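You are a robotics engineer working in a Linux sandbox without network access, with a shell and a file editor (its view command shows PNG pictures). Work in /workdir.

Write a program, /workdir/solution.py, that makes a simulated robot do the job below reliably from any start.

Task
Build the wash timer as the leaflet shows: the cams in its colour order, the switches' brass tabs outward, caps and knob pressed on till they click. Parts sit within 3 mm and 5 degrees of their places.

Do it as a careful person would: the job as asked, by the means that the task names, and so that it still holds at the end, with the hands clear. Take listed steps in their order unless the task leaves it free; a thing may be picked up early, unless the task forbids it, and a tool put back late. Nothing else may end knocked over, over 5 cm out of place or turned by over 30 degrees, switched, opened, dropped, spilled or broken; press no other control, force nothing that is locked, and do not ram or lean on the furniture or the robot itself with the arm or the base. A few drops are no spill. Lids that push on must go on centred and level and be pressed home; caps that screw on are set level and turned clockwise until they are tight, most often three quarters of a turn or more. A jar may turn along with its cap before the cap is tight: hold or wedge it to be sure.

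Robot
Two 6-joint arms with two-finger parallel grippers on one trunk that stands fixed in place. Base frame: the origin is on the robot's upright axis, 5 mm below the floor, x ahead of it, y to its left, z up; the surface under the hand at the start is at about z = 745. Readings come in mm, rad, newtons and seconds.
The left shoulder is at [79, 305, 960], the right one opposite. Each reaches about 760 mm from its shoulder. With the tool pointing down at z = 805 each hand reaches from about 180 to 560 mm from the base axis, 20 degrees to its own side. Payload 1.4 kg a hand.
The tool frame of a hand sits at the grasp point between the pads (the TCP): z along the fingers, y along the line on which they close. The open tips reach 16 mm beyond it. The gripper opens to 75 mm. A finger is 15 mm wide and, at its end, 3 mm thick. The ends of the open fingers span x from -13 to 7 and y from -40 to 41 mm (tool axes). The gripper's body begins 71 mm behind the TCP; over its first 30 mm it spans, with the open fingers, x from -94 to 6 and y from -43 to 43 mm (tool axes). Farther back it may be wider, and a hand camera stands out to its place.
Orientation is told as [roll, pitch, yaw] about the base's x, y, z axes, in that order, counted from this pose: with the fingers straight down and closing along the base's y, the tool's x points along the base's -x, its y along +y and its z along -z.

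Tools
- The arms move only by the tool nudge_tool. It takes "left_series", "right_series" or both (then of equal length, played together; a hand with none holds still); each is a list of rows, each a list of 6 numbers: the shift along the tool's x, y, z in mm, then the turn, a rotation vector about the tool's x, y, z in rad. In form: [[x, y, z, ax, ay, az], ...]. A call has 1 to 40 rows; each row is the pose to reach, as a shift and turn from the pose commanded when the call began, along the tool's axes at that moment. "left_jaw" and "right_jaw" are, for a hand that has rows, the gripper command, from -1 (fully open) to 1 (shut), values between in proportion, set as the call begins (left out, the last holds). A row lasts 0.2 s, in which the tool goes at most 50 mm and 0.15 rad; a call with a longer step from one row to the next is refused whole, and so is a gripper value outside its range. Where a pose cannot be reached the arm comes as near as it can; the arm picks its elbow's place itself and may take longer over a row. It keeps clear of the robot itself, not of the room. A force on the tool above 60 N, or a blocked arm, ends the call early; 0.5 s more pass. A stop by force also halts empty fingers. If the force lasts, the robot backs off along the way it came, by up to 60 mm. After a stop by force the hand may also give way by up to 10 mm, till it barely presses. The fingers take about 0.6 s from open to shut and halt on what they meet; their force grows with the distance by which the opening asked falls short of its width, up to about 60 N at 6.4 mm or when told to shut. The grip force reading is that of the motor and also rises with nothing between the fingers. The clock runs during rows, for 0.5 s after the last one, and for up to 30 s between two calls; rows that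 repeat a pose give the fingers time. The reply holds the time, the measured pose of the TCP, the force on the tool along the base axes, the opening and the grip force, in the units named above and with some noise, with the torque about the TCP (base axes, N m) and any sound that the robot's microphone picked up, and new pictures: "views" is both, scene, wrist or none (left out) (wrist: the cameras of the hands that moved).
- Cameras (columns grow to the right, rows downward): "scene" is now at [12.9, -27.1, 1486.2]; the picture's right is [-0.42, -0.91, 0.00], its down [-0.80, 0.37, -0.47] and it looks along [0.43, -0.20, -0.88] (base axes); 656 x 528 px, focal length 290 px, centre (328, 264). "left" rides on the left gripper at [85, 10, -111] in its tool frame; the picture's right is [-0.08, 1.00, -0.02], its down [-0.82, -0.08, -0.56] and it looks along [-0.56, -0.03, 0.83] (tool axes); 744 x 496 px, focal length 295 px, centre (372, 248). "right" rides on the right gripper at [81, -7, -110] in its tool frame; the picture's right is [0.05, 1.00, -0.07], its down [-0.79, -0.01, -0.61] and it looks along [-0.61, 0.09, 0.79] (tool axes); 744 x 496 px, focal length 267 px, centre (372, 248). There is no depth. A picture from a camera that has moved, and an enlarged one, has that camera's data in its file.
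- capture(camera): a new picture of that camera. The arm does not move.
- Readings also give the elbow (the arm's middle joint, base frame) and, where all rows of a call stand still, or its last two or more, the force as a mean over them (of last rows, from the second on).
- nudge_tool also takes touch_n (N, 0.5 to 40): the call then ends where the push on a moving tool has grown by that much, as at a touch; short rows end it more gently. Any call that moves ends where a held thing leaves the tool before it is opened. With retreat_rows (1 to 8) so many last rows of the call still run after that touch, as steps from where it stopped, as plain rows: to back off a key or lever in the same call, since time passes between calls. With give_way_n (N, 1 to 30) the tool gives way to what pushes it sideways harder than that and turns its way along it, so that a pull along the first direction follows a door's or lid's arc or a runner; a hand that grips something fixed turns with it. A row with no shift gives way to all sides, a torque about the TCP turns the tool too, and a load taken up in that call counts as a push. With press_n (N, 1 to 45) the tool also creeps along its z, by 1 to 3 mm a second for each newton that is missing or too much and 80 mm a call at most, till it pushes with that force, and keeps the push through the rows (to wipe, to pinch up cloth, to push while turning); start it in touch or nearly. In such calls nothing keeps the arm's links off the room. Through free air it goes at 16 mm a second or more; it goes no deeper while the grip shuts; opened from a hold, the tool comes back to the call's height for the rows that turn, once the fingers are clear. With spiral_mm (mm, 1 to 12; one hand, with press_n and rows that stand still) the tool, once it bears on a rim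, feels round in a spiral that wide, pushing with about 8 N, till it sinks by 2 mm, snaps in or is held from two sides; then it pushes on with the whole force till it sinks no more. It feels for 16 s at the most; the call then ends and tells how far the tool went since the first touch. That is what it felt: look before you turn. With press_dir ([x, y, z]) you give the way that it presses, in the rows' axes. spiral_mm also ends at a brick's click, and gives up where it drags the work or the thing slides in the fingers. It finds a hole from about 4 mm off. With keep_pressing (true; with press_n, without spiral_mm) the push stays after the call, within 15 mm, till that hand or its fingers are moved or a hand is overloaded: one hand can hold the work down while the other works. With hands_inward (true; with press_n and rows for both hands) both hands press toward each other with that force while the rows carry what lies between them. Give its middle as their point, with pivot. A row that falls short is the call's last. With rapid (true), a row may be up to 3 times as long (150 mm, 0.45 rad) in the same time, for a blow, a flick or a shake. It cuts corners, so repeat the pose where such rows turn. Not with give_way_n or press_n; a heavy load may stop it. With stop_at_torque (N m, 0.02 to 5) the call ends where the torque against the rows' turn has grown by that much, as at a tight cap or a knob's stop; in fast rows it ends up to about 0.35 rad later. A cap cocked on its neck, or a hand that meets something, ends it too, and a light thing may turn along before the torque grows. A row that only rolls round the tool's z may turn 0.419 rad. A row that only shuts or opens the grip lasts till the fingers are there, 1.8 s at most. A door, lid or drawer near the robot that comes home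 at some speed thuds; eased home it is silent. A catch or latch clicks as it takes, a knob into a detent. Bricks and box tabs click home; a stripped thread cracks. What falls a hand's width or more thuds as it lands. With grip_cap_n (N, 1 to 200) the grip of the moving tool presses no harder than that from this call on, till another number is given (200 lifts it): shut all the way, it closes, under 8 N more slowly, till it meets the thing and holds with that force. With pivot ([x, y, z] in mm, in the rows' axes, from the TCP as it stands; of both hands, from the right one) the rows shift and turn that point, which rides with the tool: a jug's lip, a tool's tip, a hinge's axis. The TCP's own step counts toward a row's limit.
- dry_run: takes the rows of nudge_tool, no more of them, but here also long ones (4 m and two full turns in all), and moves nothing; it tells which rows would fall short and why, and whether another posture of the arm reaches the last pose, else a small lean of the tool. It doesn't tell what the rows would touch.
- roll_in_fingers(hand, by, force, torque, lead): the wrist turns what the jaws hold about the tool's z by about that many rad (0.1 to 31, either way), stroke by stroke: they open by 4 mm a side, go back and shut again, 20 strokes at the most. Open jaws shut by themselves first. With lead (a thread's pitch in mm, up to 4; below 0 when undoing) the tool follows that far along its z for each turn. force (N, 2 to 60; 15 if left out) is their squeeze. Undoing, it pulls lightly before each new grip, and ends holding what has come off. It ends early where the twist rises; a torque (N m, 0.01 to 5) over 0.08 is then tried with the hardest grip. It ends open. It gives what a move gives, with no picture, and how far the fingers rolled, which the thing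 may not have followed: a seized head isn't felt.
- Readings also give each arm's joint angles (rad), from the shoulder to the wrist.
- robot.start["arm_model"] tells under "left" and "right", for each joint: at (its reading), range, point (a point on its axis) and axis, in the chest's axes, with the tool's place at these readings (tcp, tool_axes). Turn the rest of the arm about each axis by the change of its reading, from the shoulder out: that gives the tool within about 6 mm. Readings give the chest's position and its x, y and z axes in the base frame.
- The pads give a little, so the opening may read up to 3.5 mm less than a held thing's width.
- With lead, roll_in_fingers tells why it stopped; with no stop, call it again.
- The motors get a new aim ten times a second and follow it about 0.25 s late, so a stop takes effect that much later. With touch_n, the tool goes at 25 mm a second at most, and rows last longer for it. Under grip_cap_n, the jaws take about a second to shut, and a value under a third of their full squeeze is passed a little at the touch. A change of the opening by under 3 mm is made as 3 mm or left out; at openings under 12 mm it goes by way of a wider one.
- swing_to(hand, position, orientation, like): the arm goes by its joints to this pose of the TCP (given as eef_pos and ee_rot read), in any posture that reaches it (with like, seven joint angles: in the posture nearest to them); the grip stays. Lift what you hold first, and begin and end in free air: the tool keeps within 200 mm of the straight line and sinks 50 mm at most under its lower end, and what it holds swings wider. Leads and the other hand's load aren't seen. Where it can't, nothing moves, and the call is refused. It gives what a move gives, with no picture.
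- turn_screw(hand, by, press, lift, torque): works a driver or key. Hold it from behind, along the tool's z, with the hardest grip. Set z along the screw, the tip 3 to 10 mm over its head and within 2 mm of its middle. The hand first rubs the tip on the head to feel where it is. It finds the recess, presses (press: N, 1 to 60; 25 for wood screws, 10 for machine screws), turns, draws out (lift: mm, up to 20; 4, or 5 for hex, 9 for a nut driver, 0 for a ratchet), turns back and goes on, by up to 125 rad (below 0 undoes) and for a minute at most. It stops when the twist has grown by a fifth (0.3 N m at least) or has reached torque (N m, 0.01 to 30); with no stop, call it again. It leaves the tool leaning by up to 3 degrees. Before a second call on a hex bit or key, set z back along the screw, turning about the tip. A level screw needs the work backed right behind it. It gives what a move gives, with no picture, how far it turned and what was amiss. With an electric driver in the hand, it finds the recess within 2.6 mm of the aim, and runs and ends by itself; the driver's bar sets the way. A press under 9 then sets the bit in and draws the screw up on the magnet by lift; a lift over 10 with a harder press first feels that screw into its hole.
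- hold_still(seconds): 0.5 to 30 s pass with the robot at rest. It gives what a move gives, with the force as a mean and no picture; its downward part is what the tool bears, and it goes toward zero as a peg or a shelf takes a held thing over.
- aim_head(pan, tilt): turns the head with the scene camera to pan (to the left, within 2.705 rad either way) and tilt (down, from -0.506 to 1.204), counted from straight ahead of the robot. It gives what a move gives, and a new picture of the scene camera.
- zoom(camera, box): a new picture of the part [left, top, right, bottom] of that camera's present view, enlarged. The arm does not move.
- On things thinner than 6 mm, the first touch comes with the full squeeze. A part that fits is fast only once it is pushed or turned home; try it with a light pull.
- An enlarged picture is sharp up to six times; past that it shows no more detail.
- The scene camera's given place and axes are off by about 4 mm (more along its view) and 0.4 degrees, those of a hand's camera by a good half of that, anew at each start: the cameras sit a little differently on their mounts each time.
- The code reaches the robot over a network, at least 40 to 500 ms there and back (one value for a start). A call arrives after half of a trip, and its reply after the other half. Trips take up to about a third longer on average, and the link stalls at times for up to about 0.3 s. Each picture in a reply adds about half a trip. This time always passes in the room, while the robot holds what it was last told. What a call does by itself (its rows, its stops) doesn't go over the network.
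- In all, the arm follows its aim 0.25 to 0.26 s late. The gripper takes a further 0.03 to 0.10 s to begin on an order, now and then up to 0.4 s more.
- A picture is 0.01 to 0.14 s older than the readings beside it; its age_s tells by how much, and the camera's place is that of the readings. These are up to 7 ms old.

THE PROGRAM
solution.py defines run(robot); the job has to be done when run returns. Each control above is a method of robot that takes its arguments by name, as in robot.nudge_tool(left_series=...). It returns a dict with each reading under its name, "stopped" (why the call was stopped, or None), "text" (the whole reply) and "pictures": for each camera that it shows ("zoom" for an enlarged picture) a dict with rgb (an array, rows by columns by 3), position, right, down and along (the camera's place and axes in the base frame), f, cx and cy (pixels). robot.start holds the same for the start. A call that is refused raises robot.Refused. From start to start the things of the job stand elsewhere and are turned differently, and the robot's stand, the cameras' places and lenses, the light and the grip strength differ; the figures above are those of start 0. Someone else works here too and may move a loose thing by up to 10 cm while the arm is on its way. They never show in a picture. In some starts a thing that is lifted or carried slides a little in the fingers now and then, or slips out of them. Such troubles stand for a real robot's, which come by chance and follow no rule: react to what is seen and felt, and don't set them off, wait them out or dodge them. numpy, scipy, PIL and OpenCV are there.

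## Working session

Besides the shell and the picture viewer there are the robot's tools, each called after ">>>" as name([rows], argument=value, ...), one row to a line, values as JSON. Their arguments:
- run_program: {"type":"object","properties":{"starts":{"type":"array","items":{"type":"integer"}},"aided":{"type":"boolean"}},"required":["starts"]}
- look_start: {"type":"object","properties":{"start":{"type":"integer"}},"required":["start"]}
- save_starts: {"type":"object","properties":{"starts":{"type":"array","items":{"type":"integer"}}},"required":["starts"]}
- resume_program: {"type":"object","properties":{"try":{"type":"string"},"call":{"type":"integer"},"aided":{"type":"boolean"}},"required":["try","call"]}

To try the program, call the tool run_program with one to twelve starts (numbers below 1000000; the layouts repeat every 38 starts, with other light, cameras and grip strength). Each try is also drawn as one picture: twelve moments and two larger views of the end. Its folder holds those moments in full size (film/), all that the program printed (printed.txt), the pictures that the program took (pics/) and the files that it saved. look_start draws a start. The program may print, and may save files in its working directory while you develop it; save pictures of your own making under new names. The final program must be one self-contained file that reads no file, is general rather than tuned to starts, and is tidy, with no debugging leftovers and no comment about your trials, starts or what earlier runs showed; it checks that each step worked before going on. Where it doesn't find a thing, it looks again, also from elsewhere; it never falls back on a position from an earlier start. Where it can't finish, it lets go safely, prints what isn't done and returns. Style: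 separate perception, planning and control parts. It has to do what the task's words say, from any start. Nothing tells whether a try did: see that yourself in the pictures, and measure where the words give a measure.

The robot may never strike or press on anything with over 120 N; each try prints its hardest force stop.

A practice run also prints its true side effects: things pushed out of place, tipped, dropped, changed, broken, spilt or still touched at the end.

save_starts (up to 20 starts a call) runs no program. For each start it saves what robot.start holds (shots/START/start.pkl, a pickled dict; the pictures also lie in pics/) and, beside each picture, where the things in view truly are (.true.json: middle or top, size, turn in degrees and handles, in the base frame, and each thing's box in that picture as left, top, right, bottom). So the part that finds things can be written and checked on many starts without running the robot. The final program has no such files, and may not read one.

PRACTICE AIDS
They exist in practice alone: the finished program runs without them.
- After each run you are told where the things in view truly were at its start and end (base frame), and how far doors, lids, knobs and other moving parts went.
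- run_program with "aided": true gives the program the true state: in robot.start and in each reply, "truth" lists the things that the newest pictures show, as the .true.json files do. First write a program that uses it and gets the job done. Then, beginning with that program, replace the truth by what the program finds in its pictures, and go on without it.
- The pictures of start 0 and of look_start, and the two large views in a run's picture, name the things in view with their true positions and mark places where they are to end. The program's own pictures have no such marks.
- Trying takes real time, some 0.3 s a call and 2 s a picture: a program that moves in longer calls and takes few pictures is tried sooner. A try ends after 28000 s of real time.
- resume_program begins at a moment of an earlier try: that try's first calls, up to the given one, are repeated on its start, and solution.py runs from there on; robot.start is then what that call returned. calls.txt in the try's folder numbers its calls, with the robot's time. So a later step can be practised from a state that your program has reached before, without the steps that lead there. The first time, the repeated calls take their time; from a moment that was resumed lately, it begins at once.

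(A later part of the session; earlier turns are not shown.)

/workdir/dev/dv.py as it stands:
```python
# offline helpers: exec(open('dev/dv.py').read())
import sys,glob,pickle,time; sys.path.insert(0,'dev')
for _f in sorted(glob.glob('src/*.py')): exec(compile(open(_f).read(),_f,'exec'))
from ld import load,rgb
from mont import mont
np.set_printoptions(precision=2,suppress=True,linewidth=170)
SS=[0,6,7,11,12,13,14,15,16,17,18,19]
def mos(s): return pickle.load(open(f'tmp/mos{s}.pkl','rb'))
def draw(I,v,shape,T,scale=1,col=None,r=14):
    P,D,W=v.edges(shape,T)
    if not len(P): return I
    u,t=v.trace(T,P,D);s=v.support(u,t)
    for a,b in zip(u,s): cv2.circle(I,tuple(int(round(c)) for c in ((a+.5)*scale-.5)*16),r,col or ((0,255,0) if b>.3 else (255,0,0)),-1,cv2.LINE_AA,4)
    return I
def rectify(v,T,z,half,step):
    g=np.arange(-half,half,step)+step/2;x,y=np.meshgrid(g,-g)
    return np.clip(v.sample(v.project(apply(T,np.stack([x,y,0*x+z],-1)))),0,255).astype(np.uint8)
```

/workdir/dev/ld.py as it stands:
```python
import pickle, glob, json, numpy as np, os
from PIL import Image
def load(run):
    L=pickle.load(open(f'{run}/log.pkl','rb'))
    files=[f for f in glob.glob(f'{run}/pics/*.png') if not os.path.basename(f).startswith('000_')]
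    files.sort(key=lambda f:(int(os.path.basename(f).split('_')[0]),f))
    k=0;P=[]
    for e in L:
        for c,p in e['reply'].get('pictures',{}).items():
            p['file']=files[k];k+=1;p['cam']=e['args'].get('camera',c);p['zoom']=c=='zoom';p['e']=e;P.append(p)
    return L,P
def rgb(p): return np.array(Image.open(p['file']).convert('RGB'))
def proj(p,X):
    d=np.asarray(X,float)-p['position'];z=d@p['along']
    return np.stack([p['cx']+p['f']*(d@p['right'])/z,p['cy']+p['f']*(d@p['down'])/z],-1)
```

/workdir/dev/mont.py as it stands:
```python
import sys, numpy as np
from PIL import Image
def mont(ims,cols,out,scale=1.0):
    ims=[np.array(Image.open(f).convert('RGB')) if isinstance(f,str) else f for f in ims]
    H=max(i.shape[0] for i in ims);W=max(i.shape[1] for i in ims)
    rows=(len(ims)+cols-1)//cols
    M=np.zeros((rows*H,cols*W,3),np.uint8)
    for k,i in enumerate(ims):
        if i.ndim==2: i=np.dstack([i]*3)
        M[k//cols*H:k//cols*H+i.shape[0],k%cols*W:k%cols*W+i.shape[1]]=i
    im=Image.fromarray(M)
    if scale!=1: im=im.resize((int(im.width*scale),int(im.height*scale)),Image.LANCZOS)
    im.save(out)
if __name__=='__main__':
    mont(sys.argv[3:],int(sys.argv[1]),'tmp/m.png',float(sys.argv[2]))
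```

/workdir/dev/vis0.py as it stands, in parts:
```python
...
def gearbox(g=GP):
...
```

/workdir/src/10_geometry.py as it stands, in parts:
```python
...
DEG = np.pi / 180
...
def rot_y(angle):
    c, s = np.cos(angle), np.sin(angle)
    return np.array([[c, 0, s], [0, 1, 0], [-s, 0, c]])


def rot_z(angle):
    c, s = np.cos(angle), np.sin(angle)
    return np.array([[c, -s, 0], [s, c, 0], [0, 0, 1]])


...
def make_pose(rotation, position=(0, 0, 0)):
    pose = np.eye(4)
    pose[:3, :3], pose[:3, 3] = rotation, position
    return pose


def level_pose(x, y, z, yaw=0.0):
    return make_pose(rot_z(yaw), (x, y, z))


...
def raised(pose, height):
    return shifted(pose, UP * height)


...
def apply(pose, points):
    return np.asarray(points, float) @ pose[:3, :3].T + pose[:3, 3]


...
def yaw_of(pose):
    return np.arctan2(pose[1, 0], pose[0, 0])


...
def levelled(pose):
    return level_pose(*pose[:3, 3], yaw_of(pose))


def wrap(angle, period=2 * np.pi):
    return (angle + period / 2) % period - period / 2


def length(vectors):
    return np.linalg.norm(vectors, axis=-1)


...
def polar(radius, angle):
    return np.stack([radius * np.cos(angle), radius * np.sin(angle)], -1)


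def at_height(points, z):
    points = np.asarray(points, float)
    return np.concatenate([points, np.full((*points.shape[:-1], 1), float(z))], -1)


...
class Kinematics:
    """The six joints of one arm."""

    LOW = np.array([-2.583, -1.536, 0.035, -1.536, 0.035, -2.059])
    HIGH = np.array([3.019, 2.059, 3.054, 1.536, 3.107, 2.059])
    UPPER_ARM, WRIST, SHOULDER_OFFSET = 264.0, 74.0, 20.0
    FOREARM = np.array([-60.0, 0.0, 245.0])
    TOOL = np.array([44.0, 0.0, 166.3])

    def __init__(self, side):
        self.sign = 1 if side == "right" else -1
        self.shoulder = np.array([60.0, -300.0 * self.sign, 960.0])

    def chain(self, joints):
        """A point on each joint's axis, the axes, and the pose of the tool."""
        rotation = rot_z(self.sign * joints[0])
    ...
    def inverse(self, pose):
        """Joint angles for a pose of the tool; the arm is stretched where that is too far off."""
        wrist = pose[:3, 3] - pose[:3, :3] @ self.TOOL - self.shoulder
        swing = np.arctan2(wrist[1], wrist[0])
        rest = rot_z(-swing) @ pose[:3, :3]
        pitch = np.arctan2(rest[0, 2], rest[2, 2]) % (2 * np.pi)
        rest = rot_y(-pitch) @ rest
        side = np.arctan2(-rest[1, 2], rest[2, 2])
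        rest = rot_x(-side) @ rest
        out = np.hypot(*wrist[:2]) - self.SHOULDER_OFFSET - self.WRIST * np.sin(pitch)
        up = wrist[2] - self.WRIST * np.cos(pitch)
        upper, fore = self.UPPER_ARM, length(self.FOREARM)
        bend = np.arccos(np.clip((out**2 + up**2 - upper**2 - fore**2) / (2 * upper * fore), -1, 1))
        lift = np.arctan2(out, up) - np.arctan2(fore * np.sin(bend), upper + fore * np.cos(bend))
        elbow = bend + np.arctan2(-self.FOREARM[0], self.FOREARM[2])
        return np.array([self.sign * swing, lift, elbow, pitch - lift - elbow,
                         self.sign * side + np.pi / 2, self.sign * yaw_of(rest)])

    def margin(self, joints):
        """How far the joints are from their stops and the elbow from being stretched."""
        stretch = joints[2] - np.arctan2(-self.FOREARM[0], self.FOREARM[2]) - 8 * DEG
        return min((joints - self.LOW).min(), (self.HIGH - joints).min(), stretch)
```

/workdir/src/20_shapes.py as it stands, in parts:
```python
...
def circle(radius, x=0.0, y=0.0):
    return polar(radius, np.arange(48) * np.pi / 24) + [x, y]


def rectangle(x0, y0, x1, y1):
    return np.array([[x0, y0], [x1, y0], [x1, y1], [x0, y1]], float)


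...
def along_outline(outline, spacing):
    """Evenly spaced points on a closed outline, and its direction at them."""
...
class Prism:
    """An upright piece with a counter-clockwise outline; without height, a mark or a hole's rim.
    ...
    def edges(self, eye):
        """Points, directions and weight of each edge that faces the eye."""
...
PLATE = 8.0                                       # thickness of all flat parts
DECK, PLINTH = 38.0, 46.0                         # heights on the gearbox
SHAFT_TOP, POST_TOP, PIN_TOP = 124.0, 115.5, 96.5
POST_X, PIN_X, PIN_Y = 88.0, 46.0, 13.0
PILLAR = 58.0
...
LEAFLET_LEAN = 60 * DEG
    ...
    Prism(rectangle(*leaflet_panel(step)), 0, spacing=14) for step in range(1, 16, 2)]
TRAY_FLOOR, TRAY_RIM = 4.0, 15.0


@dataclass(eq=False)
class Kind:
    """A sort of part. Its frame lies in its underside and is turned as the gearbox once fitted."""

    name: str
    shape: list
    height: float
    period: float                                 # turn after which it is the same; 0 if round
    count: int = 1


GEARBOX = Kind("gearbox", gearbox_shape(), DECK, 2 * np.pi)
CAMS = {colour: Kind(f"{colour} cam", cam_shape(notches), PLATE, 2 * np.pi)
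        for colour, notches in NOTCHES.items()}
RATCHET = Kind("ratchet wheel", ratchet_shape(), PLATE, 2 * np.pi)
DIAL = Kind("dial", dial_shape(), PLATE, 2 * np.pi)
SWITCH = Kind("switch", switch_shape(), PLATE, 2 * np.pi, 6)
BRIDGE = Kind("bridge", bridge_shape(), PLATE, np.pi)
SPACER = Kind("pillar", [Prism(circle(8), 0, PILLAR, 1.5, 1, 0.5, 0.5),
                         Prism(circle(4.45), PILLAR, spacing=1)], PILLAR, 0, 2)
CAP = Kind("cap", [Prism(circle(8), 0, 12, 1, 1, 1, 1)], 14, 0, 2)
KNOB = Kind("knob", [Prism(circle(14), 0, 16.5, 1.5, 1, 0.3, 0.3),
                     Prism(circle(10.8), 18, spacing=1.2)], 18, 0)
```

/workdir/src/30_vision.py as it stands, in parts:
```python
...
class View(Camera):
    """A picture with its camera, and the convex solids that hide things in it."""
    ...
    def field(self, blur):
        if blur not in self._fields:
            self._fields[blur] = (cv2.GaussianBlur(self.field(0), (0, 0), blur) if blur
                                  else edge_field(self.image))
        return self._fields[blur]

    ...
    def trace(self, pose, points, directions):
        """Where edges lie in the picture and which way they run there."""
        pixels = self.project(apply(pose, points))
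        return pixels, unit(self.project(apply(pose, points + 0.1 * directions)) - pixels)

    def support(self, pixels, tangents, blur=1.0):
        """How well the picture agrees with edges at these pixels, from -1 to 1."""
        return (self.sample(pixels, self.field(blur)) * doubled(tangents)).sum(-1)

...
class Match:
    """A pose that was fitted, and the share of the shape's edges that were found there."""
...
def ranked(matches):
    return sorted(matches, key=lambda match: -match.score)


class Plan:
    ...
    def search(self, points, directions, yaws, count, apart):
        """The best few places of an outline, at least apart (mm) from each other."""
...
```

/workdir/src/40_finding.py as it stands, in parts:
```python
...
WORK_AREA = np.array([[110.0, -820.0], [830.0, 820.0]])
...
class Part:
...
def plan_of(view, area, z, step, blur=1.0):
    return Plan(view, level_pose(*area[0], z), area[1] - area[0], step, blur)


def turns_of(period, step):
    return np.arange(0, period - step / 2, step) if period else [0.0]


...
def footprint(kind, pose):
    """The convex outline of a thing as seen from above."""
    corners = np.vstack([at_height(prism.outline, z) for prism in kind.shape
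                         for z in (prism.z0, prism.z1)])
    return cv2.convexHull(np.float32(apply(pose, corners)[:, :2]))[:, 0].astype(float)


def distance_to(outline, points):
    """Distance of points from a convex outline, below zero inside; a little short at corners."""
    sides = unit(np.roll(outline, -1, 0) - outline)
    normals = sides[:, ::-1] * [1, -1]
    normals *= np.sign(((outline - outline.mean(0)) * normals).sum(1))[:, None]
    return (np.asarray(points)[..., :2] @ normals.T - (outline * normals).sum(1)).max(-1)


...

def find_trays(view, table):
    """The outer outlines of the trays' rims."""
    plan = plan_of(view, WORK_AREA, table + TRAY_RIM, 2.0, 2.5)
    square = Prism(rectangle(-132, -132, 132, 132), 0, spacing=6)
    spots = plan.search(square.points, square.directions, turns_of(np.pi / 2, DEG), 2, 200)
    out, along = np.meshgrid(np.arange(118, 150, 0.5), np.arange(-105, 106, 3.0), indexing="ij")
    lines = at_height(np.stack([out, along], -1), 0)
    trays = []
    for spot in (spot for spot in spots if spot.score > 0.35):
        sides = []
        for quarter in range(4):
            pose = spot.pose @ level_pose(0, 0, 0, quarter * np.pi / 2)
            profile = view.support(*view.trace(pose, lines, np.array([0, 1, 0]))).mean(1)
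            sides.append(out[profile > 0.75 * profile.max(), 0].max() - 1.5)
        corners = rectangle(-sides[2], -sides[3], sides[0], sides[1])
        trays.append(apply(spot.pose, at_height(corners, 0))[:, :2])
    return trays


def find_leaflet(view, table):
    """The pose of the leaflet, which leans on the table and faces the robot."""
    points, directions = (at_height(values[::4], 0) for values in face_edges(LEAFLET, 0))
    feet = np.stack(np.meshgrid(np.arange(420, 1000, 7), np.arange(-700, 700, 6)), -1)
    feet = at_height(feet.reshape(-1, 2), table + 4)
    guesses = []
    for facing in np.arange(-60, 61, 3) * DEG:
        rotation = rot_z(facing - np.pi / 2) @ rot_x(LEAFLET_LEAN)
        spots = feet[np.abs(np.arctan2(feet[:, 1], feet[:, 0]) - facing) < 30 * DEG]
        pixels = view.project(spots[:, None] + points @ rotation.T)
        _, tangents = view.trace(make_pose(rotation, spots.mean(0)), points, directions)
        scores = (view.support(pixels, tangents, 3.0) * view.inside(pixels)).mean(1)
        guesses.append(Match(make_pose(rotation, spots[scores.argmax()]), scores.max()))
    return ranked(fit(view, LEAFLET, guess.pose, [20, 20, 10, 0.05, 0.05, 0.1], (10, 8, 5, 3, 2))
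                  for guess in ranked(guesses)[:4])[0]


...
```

View /workdir/tmp/m.png

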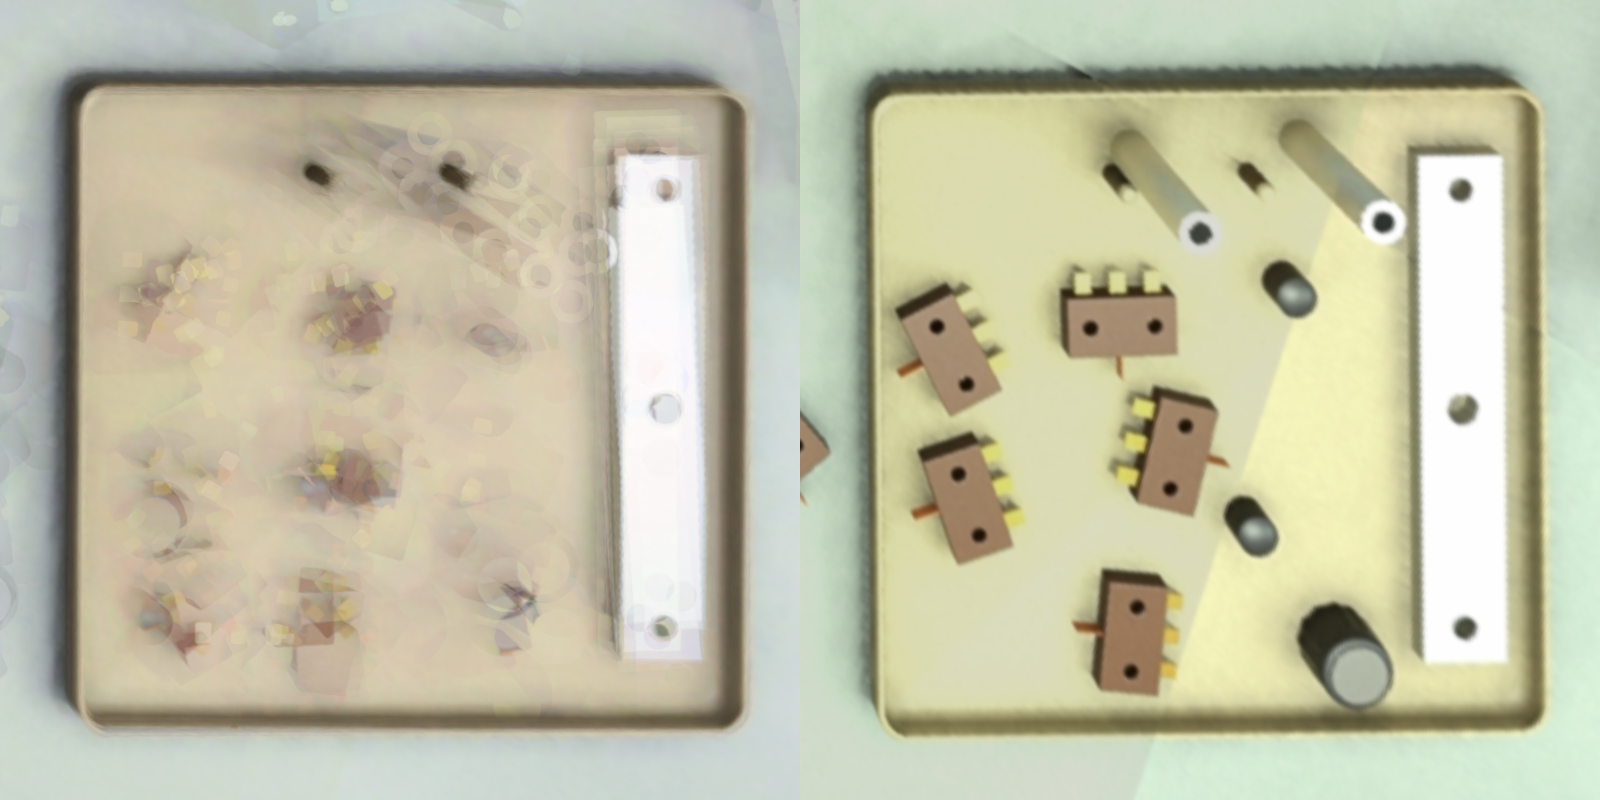

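```bash
cd /workdir && python3 - <<'EOF'
import re
s=open('src/20_shapes.py').read()
s=s.replace('''TRAY_FLOOR, TRAY_RIM = 4.0, 15.0
''','''TRAY_FLOOR, TRAY_RIM = 4.0, 15.5
TRAY = Prism(rectangle(-133.5, -129, 133.5, 129), 0, TRAY_RIM, 5, 1, 0.5)
TRAY_PEGS = [Prism(circle(3.5, x, 90), TRAY_FLOOR, 16, 1.5, 1, 1, 1) for x in (-33.5, 21.5)]
''')
open('src/20_shapes.py','w').write(s)
s=open('src/40_finding.py').read()
a=s.index('def find_trays');b=s.index('def find_leaflet')
s=s[:a]+'''@dataclass
class Tray:
    pose: np.ndarray
    pegs: list


def agreement(view, shape, pose):
    points, directions, _ = view.edges(shape, pose)
    return view.support(*view.trace(pose, points, directions)).mean() if len(points) else 0.0


def find_trays(view, table):
    plan = plan_of(view, WORK_AREA, table + TRAY_RIM, 2.0, 1.5)
    trays = []
    for spot in plan.search(TRAY.points, TRAY.directions, turns_of(np.pi, 1.5 * DEG), 2, 200):
        match = ranked(fit(view, [TRAY], spot.pose @ level_pose(x, y, -TRAY_RIM, turn),
                           [5, 5, 0.1, 0.001, 0.001, 0.1], (4, 3, 2))
                       for turn in (0, np.pi / 2) for x in (-5, 0, 5) for y in (-5, 0, 5))[0]
        pegs = ranked(Match(pose, agreement(view, TRAY_PEGS, pose))
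                      for pose in (match.pose, match.pose @ level_pose(0, 0, 0, np.pi)))[0]
        if spot.score > 0.5:
            trays.append(Tray(pegs.pose, TRAY_PEGS if pegs.score > 0.15 else []))
    return trays


'''+s[b:]
open('src/40_finding.py','w').write(s)
s=open('src/10_geometry.py').read()
s=s.replace('''        bend = np.arccos(np.clip((out**2 + up**2 - upper**2 - fore**2) / (2 * upper * fore), -1, 1))
''','''        bend = np.arccos(np.clip((out**2 + up**2 - upper**2 - fore**2) / (2 * upper * fore),
                                 -1, np.cos(self.LOW[2] - self.ELBOW_OFFSET)))
''').replace("elbow = bend + np.arctan2(-self.FOREARM[0], self.FOREARM[2])","elbow = bend + self.ELBOW_OFFSET")
s=s.replace('''    LOW = np.array([-2.583, -1.536, 0.035, -1.536, 0.035, -2.059])''','''    LOW = np.array([-2.583, -1.536, 0.47, -1.536, 0.035, -2.059])     # keeps the elbow bent''')
s=s.replace('''    TOOL = np''','''    ELBOW_OFFSET = np.arctan2(60, 245)
    TOOL = np''')
a=s.index('    def margin')
s=s[:a]+'''    def margin(self, joints):
        """How far the joints are from their stops."""
        return min((joints - self.LOW).min(), (self.HIGH - joints).min())

    def nearest(self, pose):
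        """Joint angles well within their stops that come near to a pose."""
        return np.clip(self.inverse(pose), self.LOW + 4 * DEG, self.HIGH - 4 * DEG)


ARMS = {side: Kinematics(side) for side in ("left", "right")}
'''
open('src/10_geometry.py','w').write(s)
EOF
cat > src/50_planning.py <<'EOF'


# ==================================================================================================
# PLANNING
# ==================================================================================================

FULL_OPENING = 75.0
TIP = np.array([-3.5, 0.0, 16.0])                 # middle of the fingers' ends, in the tool frame
FINGER = np.array([[16, -10.5, 3, 3], [0, -24, 5, 5], [-15, -38, 6, 8], [-58, -80, 7, 24]], float)
"""Sections of a finger: z, least x, greatest x, thickness."""
TRAVEL_HEIGHT = 155.0                             # clears the gearbox
TILTS = np.array([0, 10, 18, 26, 32, 37, 42]) * DEG
AZIMUTHS = np.arange(24) * 15 * DEG


@dataclass
class Seat:
    """Where a part belongs on the gearbox, and the height at which it meets its shaft or posts."""

    kind: Kind
    x: float
    z: float
    entry: float
    clicks: bool = False

    @property
    def pose(self):
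        return level_pose(self.x, 0, self.z)


def assembly_steps(colours):
    """The leaflet's steps in their order."""
    seats = [Seat(RATCHET, 0, DECK, SHAFT_TOP)]
    for layer, colour in enumerate(colours):
        z = PLINTH + layer * PLATE
        seats += [Seat(SWITCH, PIN_X, z, PIN_TOP), Seat(CAMS[colour], 0, z, SHAFT_TOP)]
    top = DECK + PILLAR + PLATE
    seats += [Seat(SPACER, x, DECK, POST_TOP) for x in (POST_X, -POST_X)]
    seats += [Seat(BRIDGE, 0, DECK + PILLAR, SHAFT_TOP)]
    seats += [Seat(CAP, x, top, POST_TOP, clicks=True) for x in (POST_X, -POST_X)]
    return seats + [Seat(DIAL, 0, top, SHAFT_TOP), Seat(KNOB, 0, top + PLATE, SHAFT_TOP, True)]


class Obstacles:
    """Things in the way, each as a convex outline and the height of its top."""

    def __init__(self, blocks):
        """A block is a pose, an outline in its frame and the top in its frame."""
        self.normals, self.offsets, self.tops = [], [], []
        for pose, outline, top in blocks:
            corners = apply(pose, at_height(outline, top))
            normals = polar(1, yaw_of(pose) + np.arange(12) * np.pi / 6)
            self.normals.append(normals)
            self.offsets.append((corners[:, :2] @ normals.T).max(0))
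            self.tops.append(corners[:, 2].max())
        self.normals, self.offsets = np.array(self.normals), np.array(self.offsets)
        self.tops = np.array(self.tops)

    def distances(self, points, which=slice(None)):
        """Per obstacle and point, the distance as seen from above."""
        return (self.normals[which] @ points[:, :2].T - self.offsets[which, :, None]).max(1)

    def clearance(self, points, radii=0.0):
        near = (self.tops > points[:, 2].min() - 20) & (self.distances(points[:1])[:, 0] < 230)
        gaps = np.maximum(self.distances(points, near), points[:, 2] - self.tops[near, None])
        return (gaps - radii).min(initial=20.0)


@dataclass
class World:
    """What is known of the table and the things on it."""

    gearbox: np.ndarray
    leaflet: np.ndarray
    trays: list
    loose: list = field(default_factory=list)
    fitted: list = field(default_factory=list)
    known_table: np.ndarray = None                # outline of what has been seen to bear things

    @property
    def table(self):
        return self.gearbox[2, 3]

    def tray_outlines(self):
        return [apply(tray.pose, at_height(TRAY.outline, 0))[:, :2] for tray in self.trays]

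    def floor(self, point):
        in_tray = any(distance_to(outline, point) < 0 for outline in self.tray_outlines())
        return self.table + TRAY_FLOOR * in_tray

    def mark_table(self):
        corners = np.vstack([footprint(GEARBOX, self.gearbox), *self.tray_outlines(),
                             *(footprint(part.kind, part.pose) for part in self.loose)])
        self.known_table = cv2.convexHull(np.float32(corners))[:, 0].astype(float)

    def obstacles(self, without=(), seat=None):
        """Everything but the given parts and the shaft, pins or post of the given seat."""
        blocks = [(self.gearbox, prism.outline, prism.z1 + 1) for prism in GEARBOX.shape
                  if prism.planes is not None and not (
                      seat and prism.z1 > 60 and abs(prism.outline[:, 0].mean() - seat.x) < 1)]
        things = [(each.kind, self.gearbox @ each.pose) for each in self.fitted]
        things += [(part.kind, part.pose) for part in self.loose if part not in without]
        blocks += [(pose, footprint(kind, np.eye(4)), kind.height) for kind, pose in things]
        for tray in self.trays:
            for side in zip(TRAY.outline, np.roll(TRAY.outline, 1, 0)):
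                blocks.append((tray.pose, np.vstack([side, np.multiply(side, 0.97)]), TRAY_RIM))
            blocks += [(tray.pose, peg.outline, peg.z1) for peg in tray.pegs]
        blocks += [(levelled(self.leaflet), rectangle(-220, back - 10, 220, 200),
                    (back + 25) * np.tan(LEAFLET_LEAN)) for back in range(0, 150, 25)]
        return Obstacles(blocks)


def hand_solids(opening):
    """Corners of the convex pieces of the hand, in the tool frame."""
    pieces = [[[x, y, z] for x in (-95, 8) for y in (-80, 80) for z in (-58, -200)]]
    for sign in (-1, 1):
        for sections in zip(FINGER + [1.5, 0, 0, 0], FINGER[1:]):
            pieces.append([[x, sign * (opening / 2 + y), z] for z, x0, x1, thick in sections
                           for x in (x0 - 1.5, x1 + 1.5) for y in (-1, 1.5 * thick + 1)])
    return np.array(pieces)


def hand_spheres():
    """Small spheres that cover the shut hand: centres, radii, and the way each moves on opening."""
    spheres = []
    for z in (16, 13, 10, 6, 2, -3, -9, -16, -24, -34, -46):
        x0, x1, thick = (np.interp(-z, -FINGER[:, 0], FINGER[:, k]) for k in (1, 2, 3))
        spheres += [[x, sign * y, z, (16 - z) / 15, sign] for x in np.linspace(x0, x1, 6)
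                    for y in (0, thick) for sign in (-1, 1)]
    spheres += [[x, y, -80, 9, 0] for x in np.linspace(-88, 0, 6) for y in np.linspace(-60, 60, 7)]
    spheres += [[x, 0, -118, 12, 0] for x in (0, 20, 40, 60)]
    spheres += [[x, y, z, 6, 0] for x, z in ((80, -112), (98, -100), (111, -115), (98, -132))
                for y in (-20, 0, 20)]
    spheres += [[-44, 0, z, 42, 0] for z in (-135, -170, -210)]
    spheres = np.array(spheres, float)
    return spheres[:, :3], spheres[:, 3], np.outer(spheres[:, 4], [0, 0.5, 0])


HAND_CENTRES, HAND_RADII, HAND_OPENS = hand_spheres()


def hand_clearance(obstacles, tool, opening):
    return obstacles.clearance(apply(tool, HAND_CENTRES + HAND_OPENS * opening), HAND_RADII)


def tool_pose(spot, azimuth, tilt):
    """The fingers' ends at a spot, pointing down and by tilt towards the azimuth."""
    rotation = rot_z(azimuth) @ rot_y(np.pi - tilt)
    bite = TIP + [min(5.5, 9 * tilt), 0, 0]       # tilted fingers bite with their low corner
    lowest = min((rotation @ [x, 0, TIP[2]])[2] for x in FINGER[0, 1:3])
    return make_pose(rotation, np.asarray(spot, float) - [*(rotation @ bite)[:2], lowest])


def grip_of(kind, azimuth):
    """Where the fingers' ends take a part that they meet at this azimuth, and its width there."""
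    if kind in (SWITCH, BRIDGE):
        if abs(wrap(azimuth, np.pi)) < DEG:
            return (0, 0, 0), 44.0 if kind is SWITCH else 34.0
        return None
    height, width = {SPACER: (34, 16.0), CAP: (2.5, 16.0), KNOB: (4, 30.0), RATCHET: (0, 50.0),
                     DIAL: (0, 56.0)}.get(kind, (0, 46.0))
    return (0, 0, height), width


@dataclass
class Grasp:
    side: str
    kind: Kind
    tilt: float
    azimuth: float                                # in the part's frame

    @property
    def pose(self):
        """The tool in the part's frame."""
        return tool_pose(grip_of(self.kind, self.azimuth)[0], self.azimuth, self.tilt)

    @property
    def width(self):
        return grip_of(self.kind, self.azimuth)[1]

    @property
    def opening(self):
        return self.width + 8


def posture_cost(side, tool):
    """Infinite where an arm cannot take a pose, and high where it barely can."""
    margin = ARMS[side].margin(ARMS[side].inverse(tool))
    return np.inf if margin < 4.5 * DEG else max(0.0, 1 - margin / (20 * DEG)) ** 2


def grasp_costs(kind, pose, obstacles, rise=0.0):
    """Cost of each grasp (by side, tilt and azimuth) of a part at a pose and up to rise above."""
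    costs = np.full((len(ARMS), len(TILTS), len(AZIMUTHS)), np.inf)
    for (row, column), _ in np.ndenumerate(costs[0]):
        if grip_of(kind, AZIMUTHS[column]):
            grasp = Grasp("", kind, TILTS[row], AZIMUTHS[column])
            tool = pose @ grasp.pose
            reach = [max(posture_cost(side, raised(tool, z)) for z in {0, rise}) for side in ARMS]
            if min(reach) < np.inf:
                room = hand_clearance(obstacles, raised(tool, 3), grasp.opening)
                cramp = np.inf if room < -1 else max(0.0, 1 - room / 4) ** 2 * 2
                costs[:, row, column] = np.array(reach) + cramp + 2 * (grasp.tilt - 0.1) ** 2
    return costs


def grasp_at(kind, costs):
    side, row, column = np.unravel_index(costs.argmin(), costs.shape)
    return Grasp(list(ARMS)[side], kind, TILTS[row], AZIMUTHS[column])


def by_turn(costs):
    """Costs of grasps for each of the turns of the part that the azimuths give."""
    return np.stack([np.roll(costs, -turn, -1) for turn in range(len(AZIMUTHS))])


def free_spots(world, part, obstacles, count=4):
    """Places to set a part down for either arm or for both, with the turns in which it fits."""
    grid = np.stack(np.meshgrid(*(np.arange(*limits, 15) for limits in WORK_AREA.T)), -1)
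    grid = grid[distance_to(world.known_table, grid) < -25]
    room = obstacles.distances(grid).min(0) - grip_of(part.kind, 0)[1] / 2
    grid, room = grid[room > 14], room[room > 14]
    left, right = (np.abs(length(grid - arm.shoulder[:2]) - 360) for arm in ARMS.values())
    rim = along_outline(footprint(part.kind, np.eye(4)), 8)[0]
    spots = []
    for remoteness in (np.maximum(left, right), left + right / 3, right + left / 3):
        wanted = len(spots) + count
        for spot in grid[np.argsort(remoteness + 4 * np.maximum(0, 30 - room))]:
            if len(spots) < wanted and all(length(spot - pose[:2, 3]) > 45 for pose, _ in spots):
                rims = [spot + rim @ rot_z(turn)[:2, :2].T for turn in AZIMUTHS]
                fits = [obstacles.distances(each).min() > 9
                        and distance_to(world.known_table, each).max() < 10 for each in rims]
                if any(fits):
                    spots.append((level_pose(*spot, world.floor(spot)), np.array(fits)))
    return spots


@dataclass
class Move:
    """Take a part with a grasp, and fit it in a turn or else set it down at a stopover."""

    cost: float
    grasp: Grasp
    turn: float = 0.0
    stopover: np.ndarray = None


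class Routes:
    """The cheapest ways of one kind of part to its seat, with stopovers to change grip or hand."""

    STOPOVER_COST = 2.0

    def __init__(self, world, part, seat):
        self.kind = part.kind
        self.obstacles = world.obstacles([part])
        fitting = grasp_costs(self.kind, world.gearbox @ seat.pose, world.obstacles([part], seat),
                              seat.entry - seat.z + 10)
        steep = np.maximum(0, TILTS[:, None] / DEG - 10) ** 2 / 70
        alike = np.abs(wrap(AZIMUTHS, self.kind.period or AZIMUTHS[1])) < DEG
        self.fitting = by_turn(fitting + steep)
        self.fitting[~alike] = np.inf
        self.world, self.part = world, part
        self.spots, self.setting_down = [], np.full((1, *self.fitting.shape), np.inf)

    def add_stopovers(self):
        self.spots = free_spots(self.world, self.part, self.obstacles)
        if not self.spots:
            return
        stand_in = CAMS["red"] if self.kind in (SWITCH, BRIDGE) else self.kind
        there = np.stack([by_turn(grasp_costs(stand_in, pose, self.obstacles))
                          for pose, _ in self.spots])
        there[~np.stack([fits for _, fits in self.spots])] = np.inf
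        there[..., [not grip_of(self.kind, azimuth) for azimuth in AZIMUTHS]] = np.inf
        for _ in range(3):
            onward = (2 * there + self.from_hand()).min((2, 3, 4), keepdims=True)
            self.setting_down = there + onward + self.STOPOVER_COST

    def from_hand(self):
        return np.minimum(self.fitting.min(0), self.setting_down.min((0, 1)))

    def first_move(self, pose, penalties=0.0):
        taking = grasp_costs(self.kind, pose, self.obstacles) + penalties
        at_best = taking.min() + self.fitting.min() + self.STOPOVER_COST
        if (taking + self.from_hand()).min() > at_best and not self.spots:
            self.add_stopovers()
        costs = taking + self.from_hand()
        choice = (..., *np.unravel_index(costs.argmin(), costs.shape))
        fitting, setting_down = self.fitting[choice], self.setting_down[choice]
        move = Move(costs.min(), grasp_at(self.kind, costs), AZIMUTHS[fitting.argmin()])
        if setting_down.min() < fitting.min():
            spot, turn = np.unravel_index(setting_down.argmin(), setting_down.shape)
            move.stopover = self.spots[spot][0] @ level_pose(0, 0, 0, AZIMUTHS[turn])
        return move
EOF
cat > dev/t4.py <<'EOF'
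exec(open('dev/dv.py').read())
import os
ALL=[*CAMS.values(),RATCHET,DIAL,SWITCH,BRIDGE,SPACER,CAP,KNOB];K={k.name:k for k in ALL}
if not os.path.exists('tmp/worlds.pkl'):
    R=pickle.load(open('tmp/found.pkl','rb'));W={}
    for s in SS:
        v=View(mos(s));G,parts=R[s];tr=find_trays(v,G[2,3]);print(s,[(t.pose[:2,3].round(),round(yaw_of(t.pose)/DEG),len(t.pegs)) for t in tr])
        W[s]=(G,find_leaflet(v,G[2,3]).pose,[(t.pose,len(t.pegs)) for t in tr],parts)
    pickle.dump(W,open('tmp/worlds.pkl','wb'))
def world(s):
    G,lf,tr,parts=pickle.load(open('tmp/worlds.pkl','rb'))[s]
    w=World(levelled(G),lf,[Tray(p,TRAY_PEGS[:n]) for p,n in tr],[Part(K[n],levelled(p)) for n,p in parts]);w.mark_table()
    for p in w.loose: p.pose[2,3]=w.floor(p.place)
    return w
if __name__=='__main__' and 't4' in sys.argv[0]:
  for s in (map(int,sys.argv[1:]) if sys.argv[1:] else SS):
    w=world(s);t=time.time();out=[]
    for seat in assembly_steps('red white blue yellow green orange'.split()):
        part=min((p for p in w.loose if p.kind is seat.kind),key=lambda p:grasp_costs(p.kind,p.pose,w.obstacles([p])).min());o=seat.kind.name[:3]+':'
        for i in range(4):
            m=Routes(w,part,seat).first_move(part.pose)
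            if m.cost==np.inf: o+='XXX';break
            o+='%s%d'%(m.grasp.side[0].upper(),round(m.grasp.tilt/DEG))
            if m.stopover is None: break
            part.pose=m.stopover
        out.append(o);w.loose.remove(part);w.fitted.append(seat)
    print(s,round(time.time()-t),' '.join(out),flush=True)
EOF
python3 dev/t4.py
```

```text
0 [(array([ 456., -519.]), 167, 0), (array([590.,  28.]), -16, 0)]
6 [(array([510., 113.]), 1, 0), (array([ 522., -449.]), 98, 0)]
7 [(array([ 539., -363.]), -161, 0), (array([480., 188.]), -3, 0)]
11 [(array([ 556., -189.]), -172, 0), (array([481., 362.]), -166, 0)]
12 [(array([ 459., -134.]), -13, 2), (array([569., 403.]), -15, 0)]
13 [(array([ 472., -426.]), -98, 0), (array([468., 132.]), 0, 0)]
14 [(array([ 628., -276.]), -169, 0), (array([509., 280.]), 12, 0)]
15 [(array([ 522., -268.]), -9, 0), (array([578., 288.]), -6, 0)]
16 [(array([ 533., -426.]), 179, 0), (array([514., 139.]), -3, 0)]
17 [(array([ 446., -495.]), 156, 0), (array([559.,  53.]), 82, 0)]
18 [(array([ 533., -411.]), 3, 0), (array([449., 142.]), 10, 0)]
19 [(array([514.,   8.]), -7, 0), (array([ 422., -531.]), -96, 0)]
0 5 rat:L42R10 swi:R10 red:L32R10 swi:R10R10 whi:L10R10 swi:R10 blu:L10R10 swi:R10R10 yel:R10 swi:R10 gre:XXX swi:R10R10 ora:R10 pil:R10 pil:R10 bri:XXX cap:R10 cap:R18 dia:R18R10 kno:R0
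6 5 rat:L10R10 swi:R10 red:L10R10 swi:R10 whi:R18 swi:R10 blu:L18R10 swi:R10 yel:L26R10 swi:R10 gre:R10 swi:R42R10 ora:L10R10 pil:R10 pil:R10 bri:XXX cap:R10 cap:R18 dia:L18R10 kno:R26R10
7 7 rat:L10R10 swi:R10 red:L10R10 swi:R10 whi:R18 swi:R10 blu:L10R10 swi:R10R10 yel:R10 swi:R10R10 gre:L10R10 swi:R10R10 ora:L10R10 pil:R10 pil:R32 bri:XXX cap:R10 cap:R32 dia:L10R10 kno:R32R10
11 6 rat:L10 swi:R10L10 red:L10 swi:R10L10 whi:L10 swi:R10L10 blu:L10 swi:R10L10 yel:L10 swi:R18L10 gre:L10 swi:R10L10 ora:L10 pil:R10L10 pil:R26 bri:XXX cap:R10L10 cap:R26R18 dia:L10 kno:R10L10
12 7 rat:L10 swi:R10L10 red:L42L10 swi:R10L10 whi:L26L10 swi:R10L10 blu:L10 swi:R10L10 yel:L10 swi:L10L10 gre:L26L10 swi:R10L10 ora:L10 pil:L18 pil:L18 bri:R10L10 cap:L10 cap:L18 dia:XXX kno:R10L10
13 6 rat:L10R10 swi:R10R10 red:L0R10 swi:R10R10 whi:R10 swi:R10R10 blu:R0 swi:R10 yel:R0 swi:R10R10 gre:L10R10 swi:XXX ora:L10R10 pil:R0 pil:R10 bri:XXX cap:R10 cap:R10 dia:L10R10 kno:R10
14 8 rat:L10R18 swi:R10R10 red:L10R18 swi:R10 whi:L10R18 swi:R10 blu:L10R18 swi:R10 yel:L10R18 swi:R10R10 gre:L10R18 swi:R32R10 ora:L10R18 pil:R18 pil:R26L32 bri:XXX cap:R10 cap:R32 dia:L10R18 kno:R26R18
15 5 rat:L37L18 swi:R10R10 red:L37L18 swi:R10 whi:L0L18 swi:R10 blu:L18 swi:R10 yel:L18 swi:R18 gre:L18 swi:XXX ora:L18 pil:R10 pil:R10L18 bri:XXX cap:R10 cap:R10L0 dia:L0 kno:R10L18
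16 6 rat:L10R10 swi:R10 red:L10R10 swi:R10R10 whi:L10R10 swi:R10 blu:L10R10 swi:R18R10 yel:R10 swi:R10 gre:L18R10 swi:XXX ora:R10 pil:R26 pil:R10 bri:XXX cap:R26 cap:R0 dia:L10R10 kno:R26R10
17 5 rat:L37R10 swi:R10 red:L26R10 swi:R10 whi:R10 swi:R10 blu:L18R10 swi:R10 yel:L37R10 swi:R10R10 gre:R0 swi:R10 ora:L10R10 pil:R26 pil:R10 bri:XXX cap:R18 cap:R10 dia:R26R10 kno:R10
18 4 rat:L10R10 swi:R10 red:L10R10 swi:R10 whi:L10R10 swi:R10 blu:R10 swi:R0 yel:R18 swi:R18 gre:R10 swi:R37R10 ora:R18 pil:R10 pil:R0 bri:XXX cap:R10 cap:R0 dia:L10R10 kno:R10
19 4 rat:R18 swi:R10 red:L10R10 swi:R10 whi:L10R10 swi:R10 blu:R10 swi:R10 yel:R10 swi:R10 gre:L26R10 swi:XXX ora:R32R10 pil:R10 pil:R10 bri:XXX cap:R10 cap:R10 dia:R10 kno:R10
```

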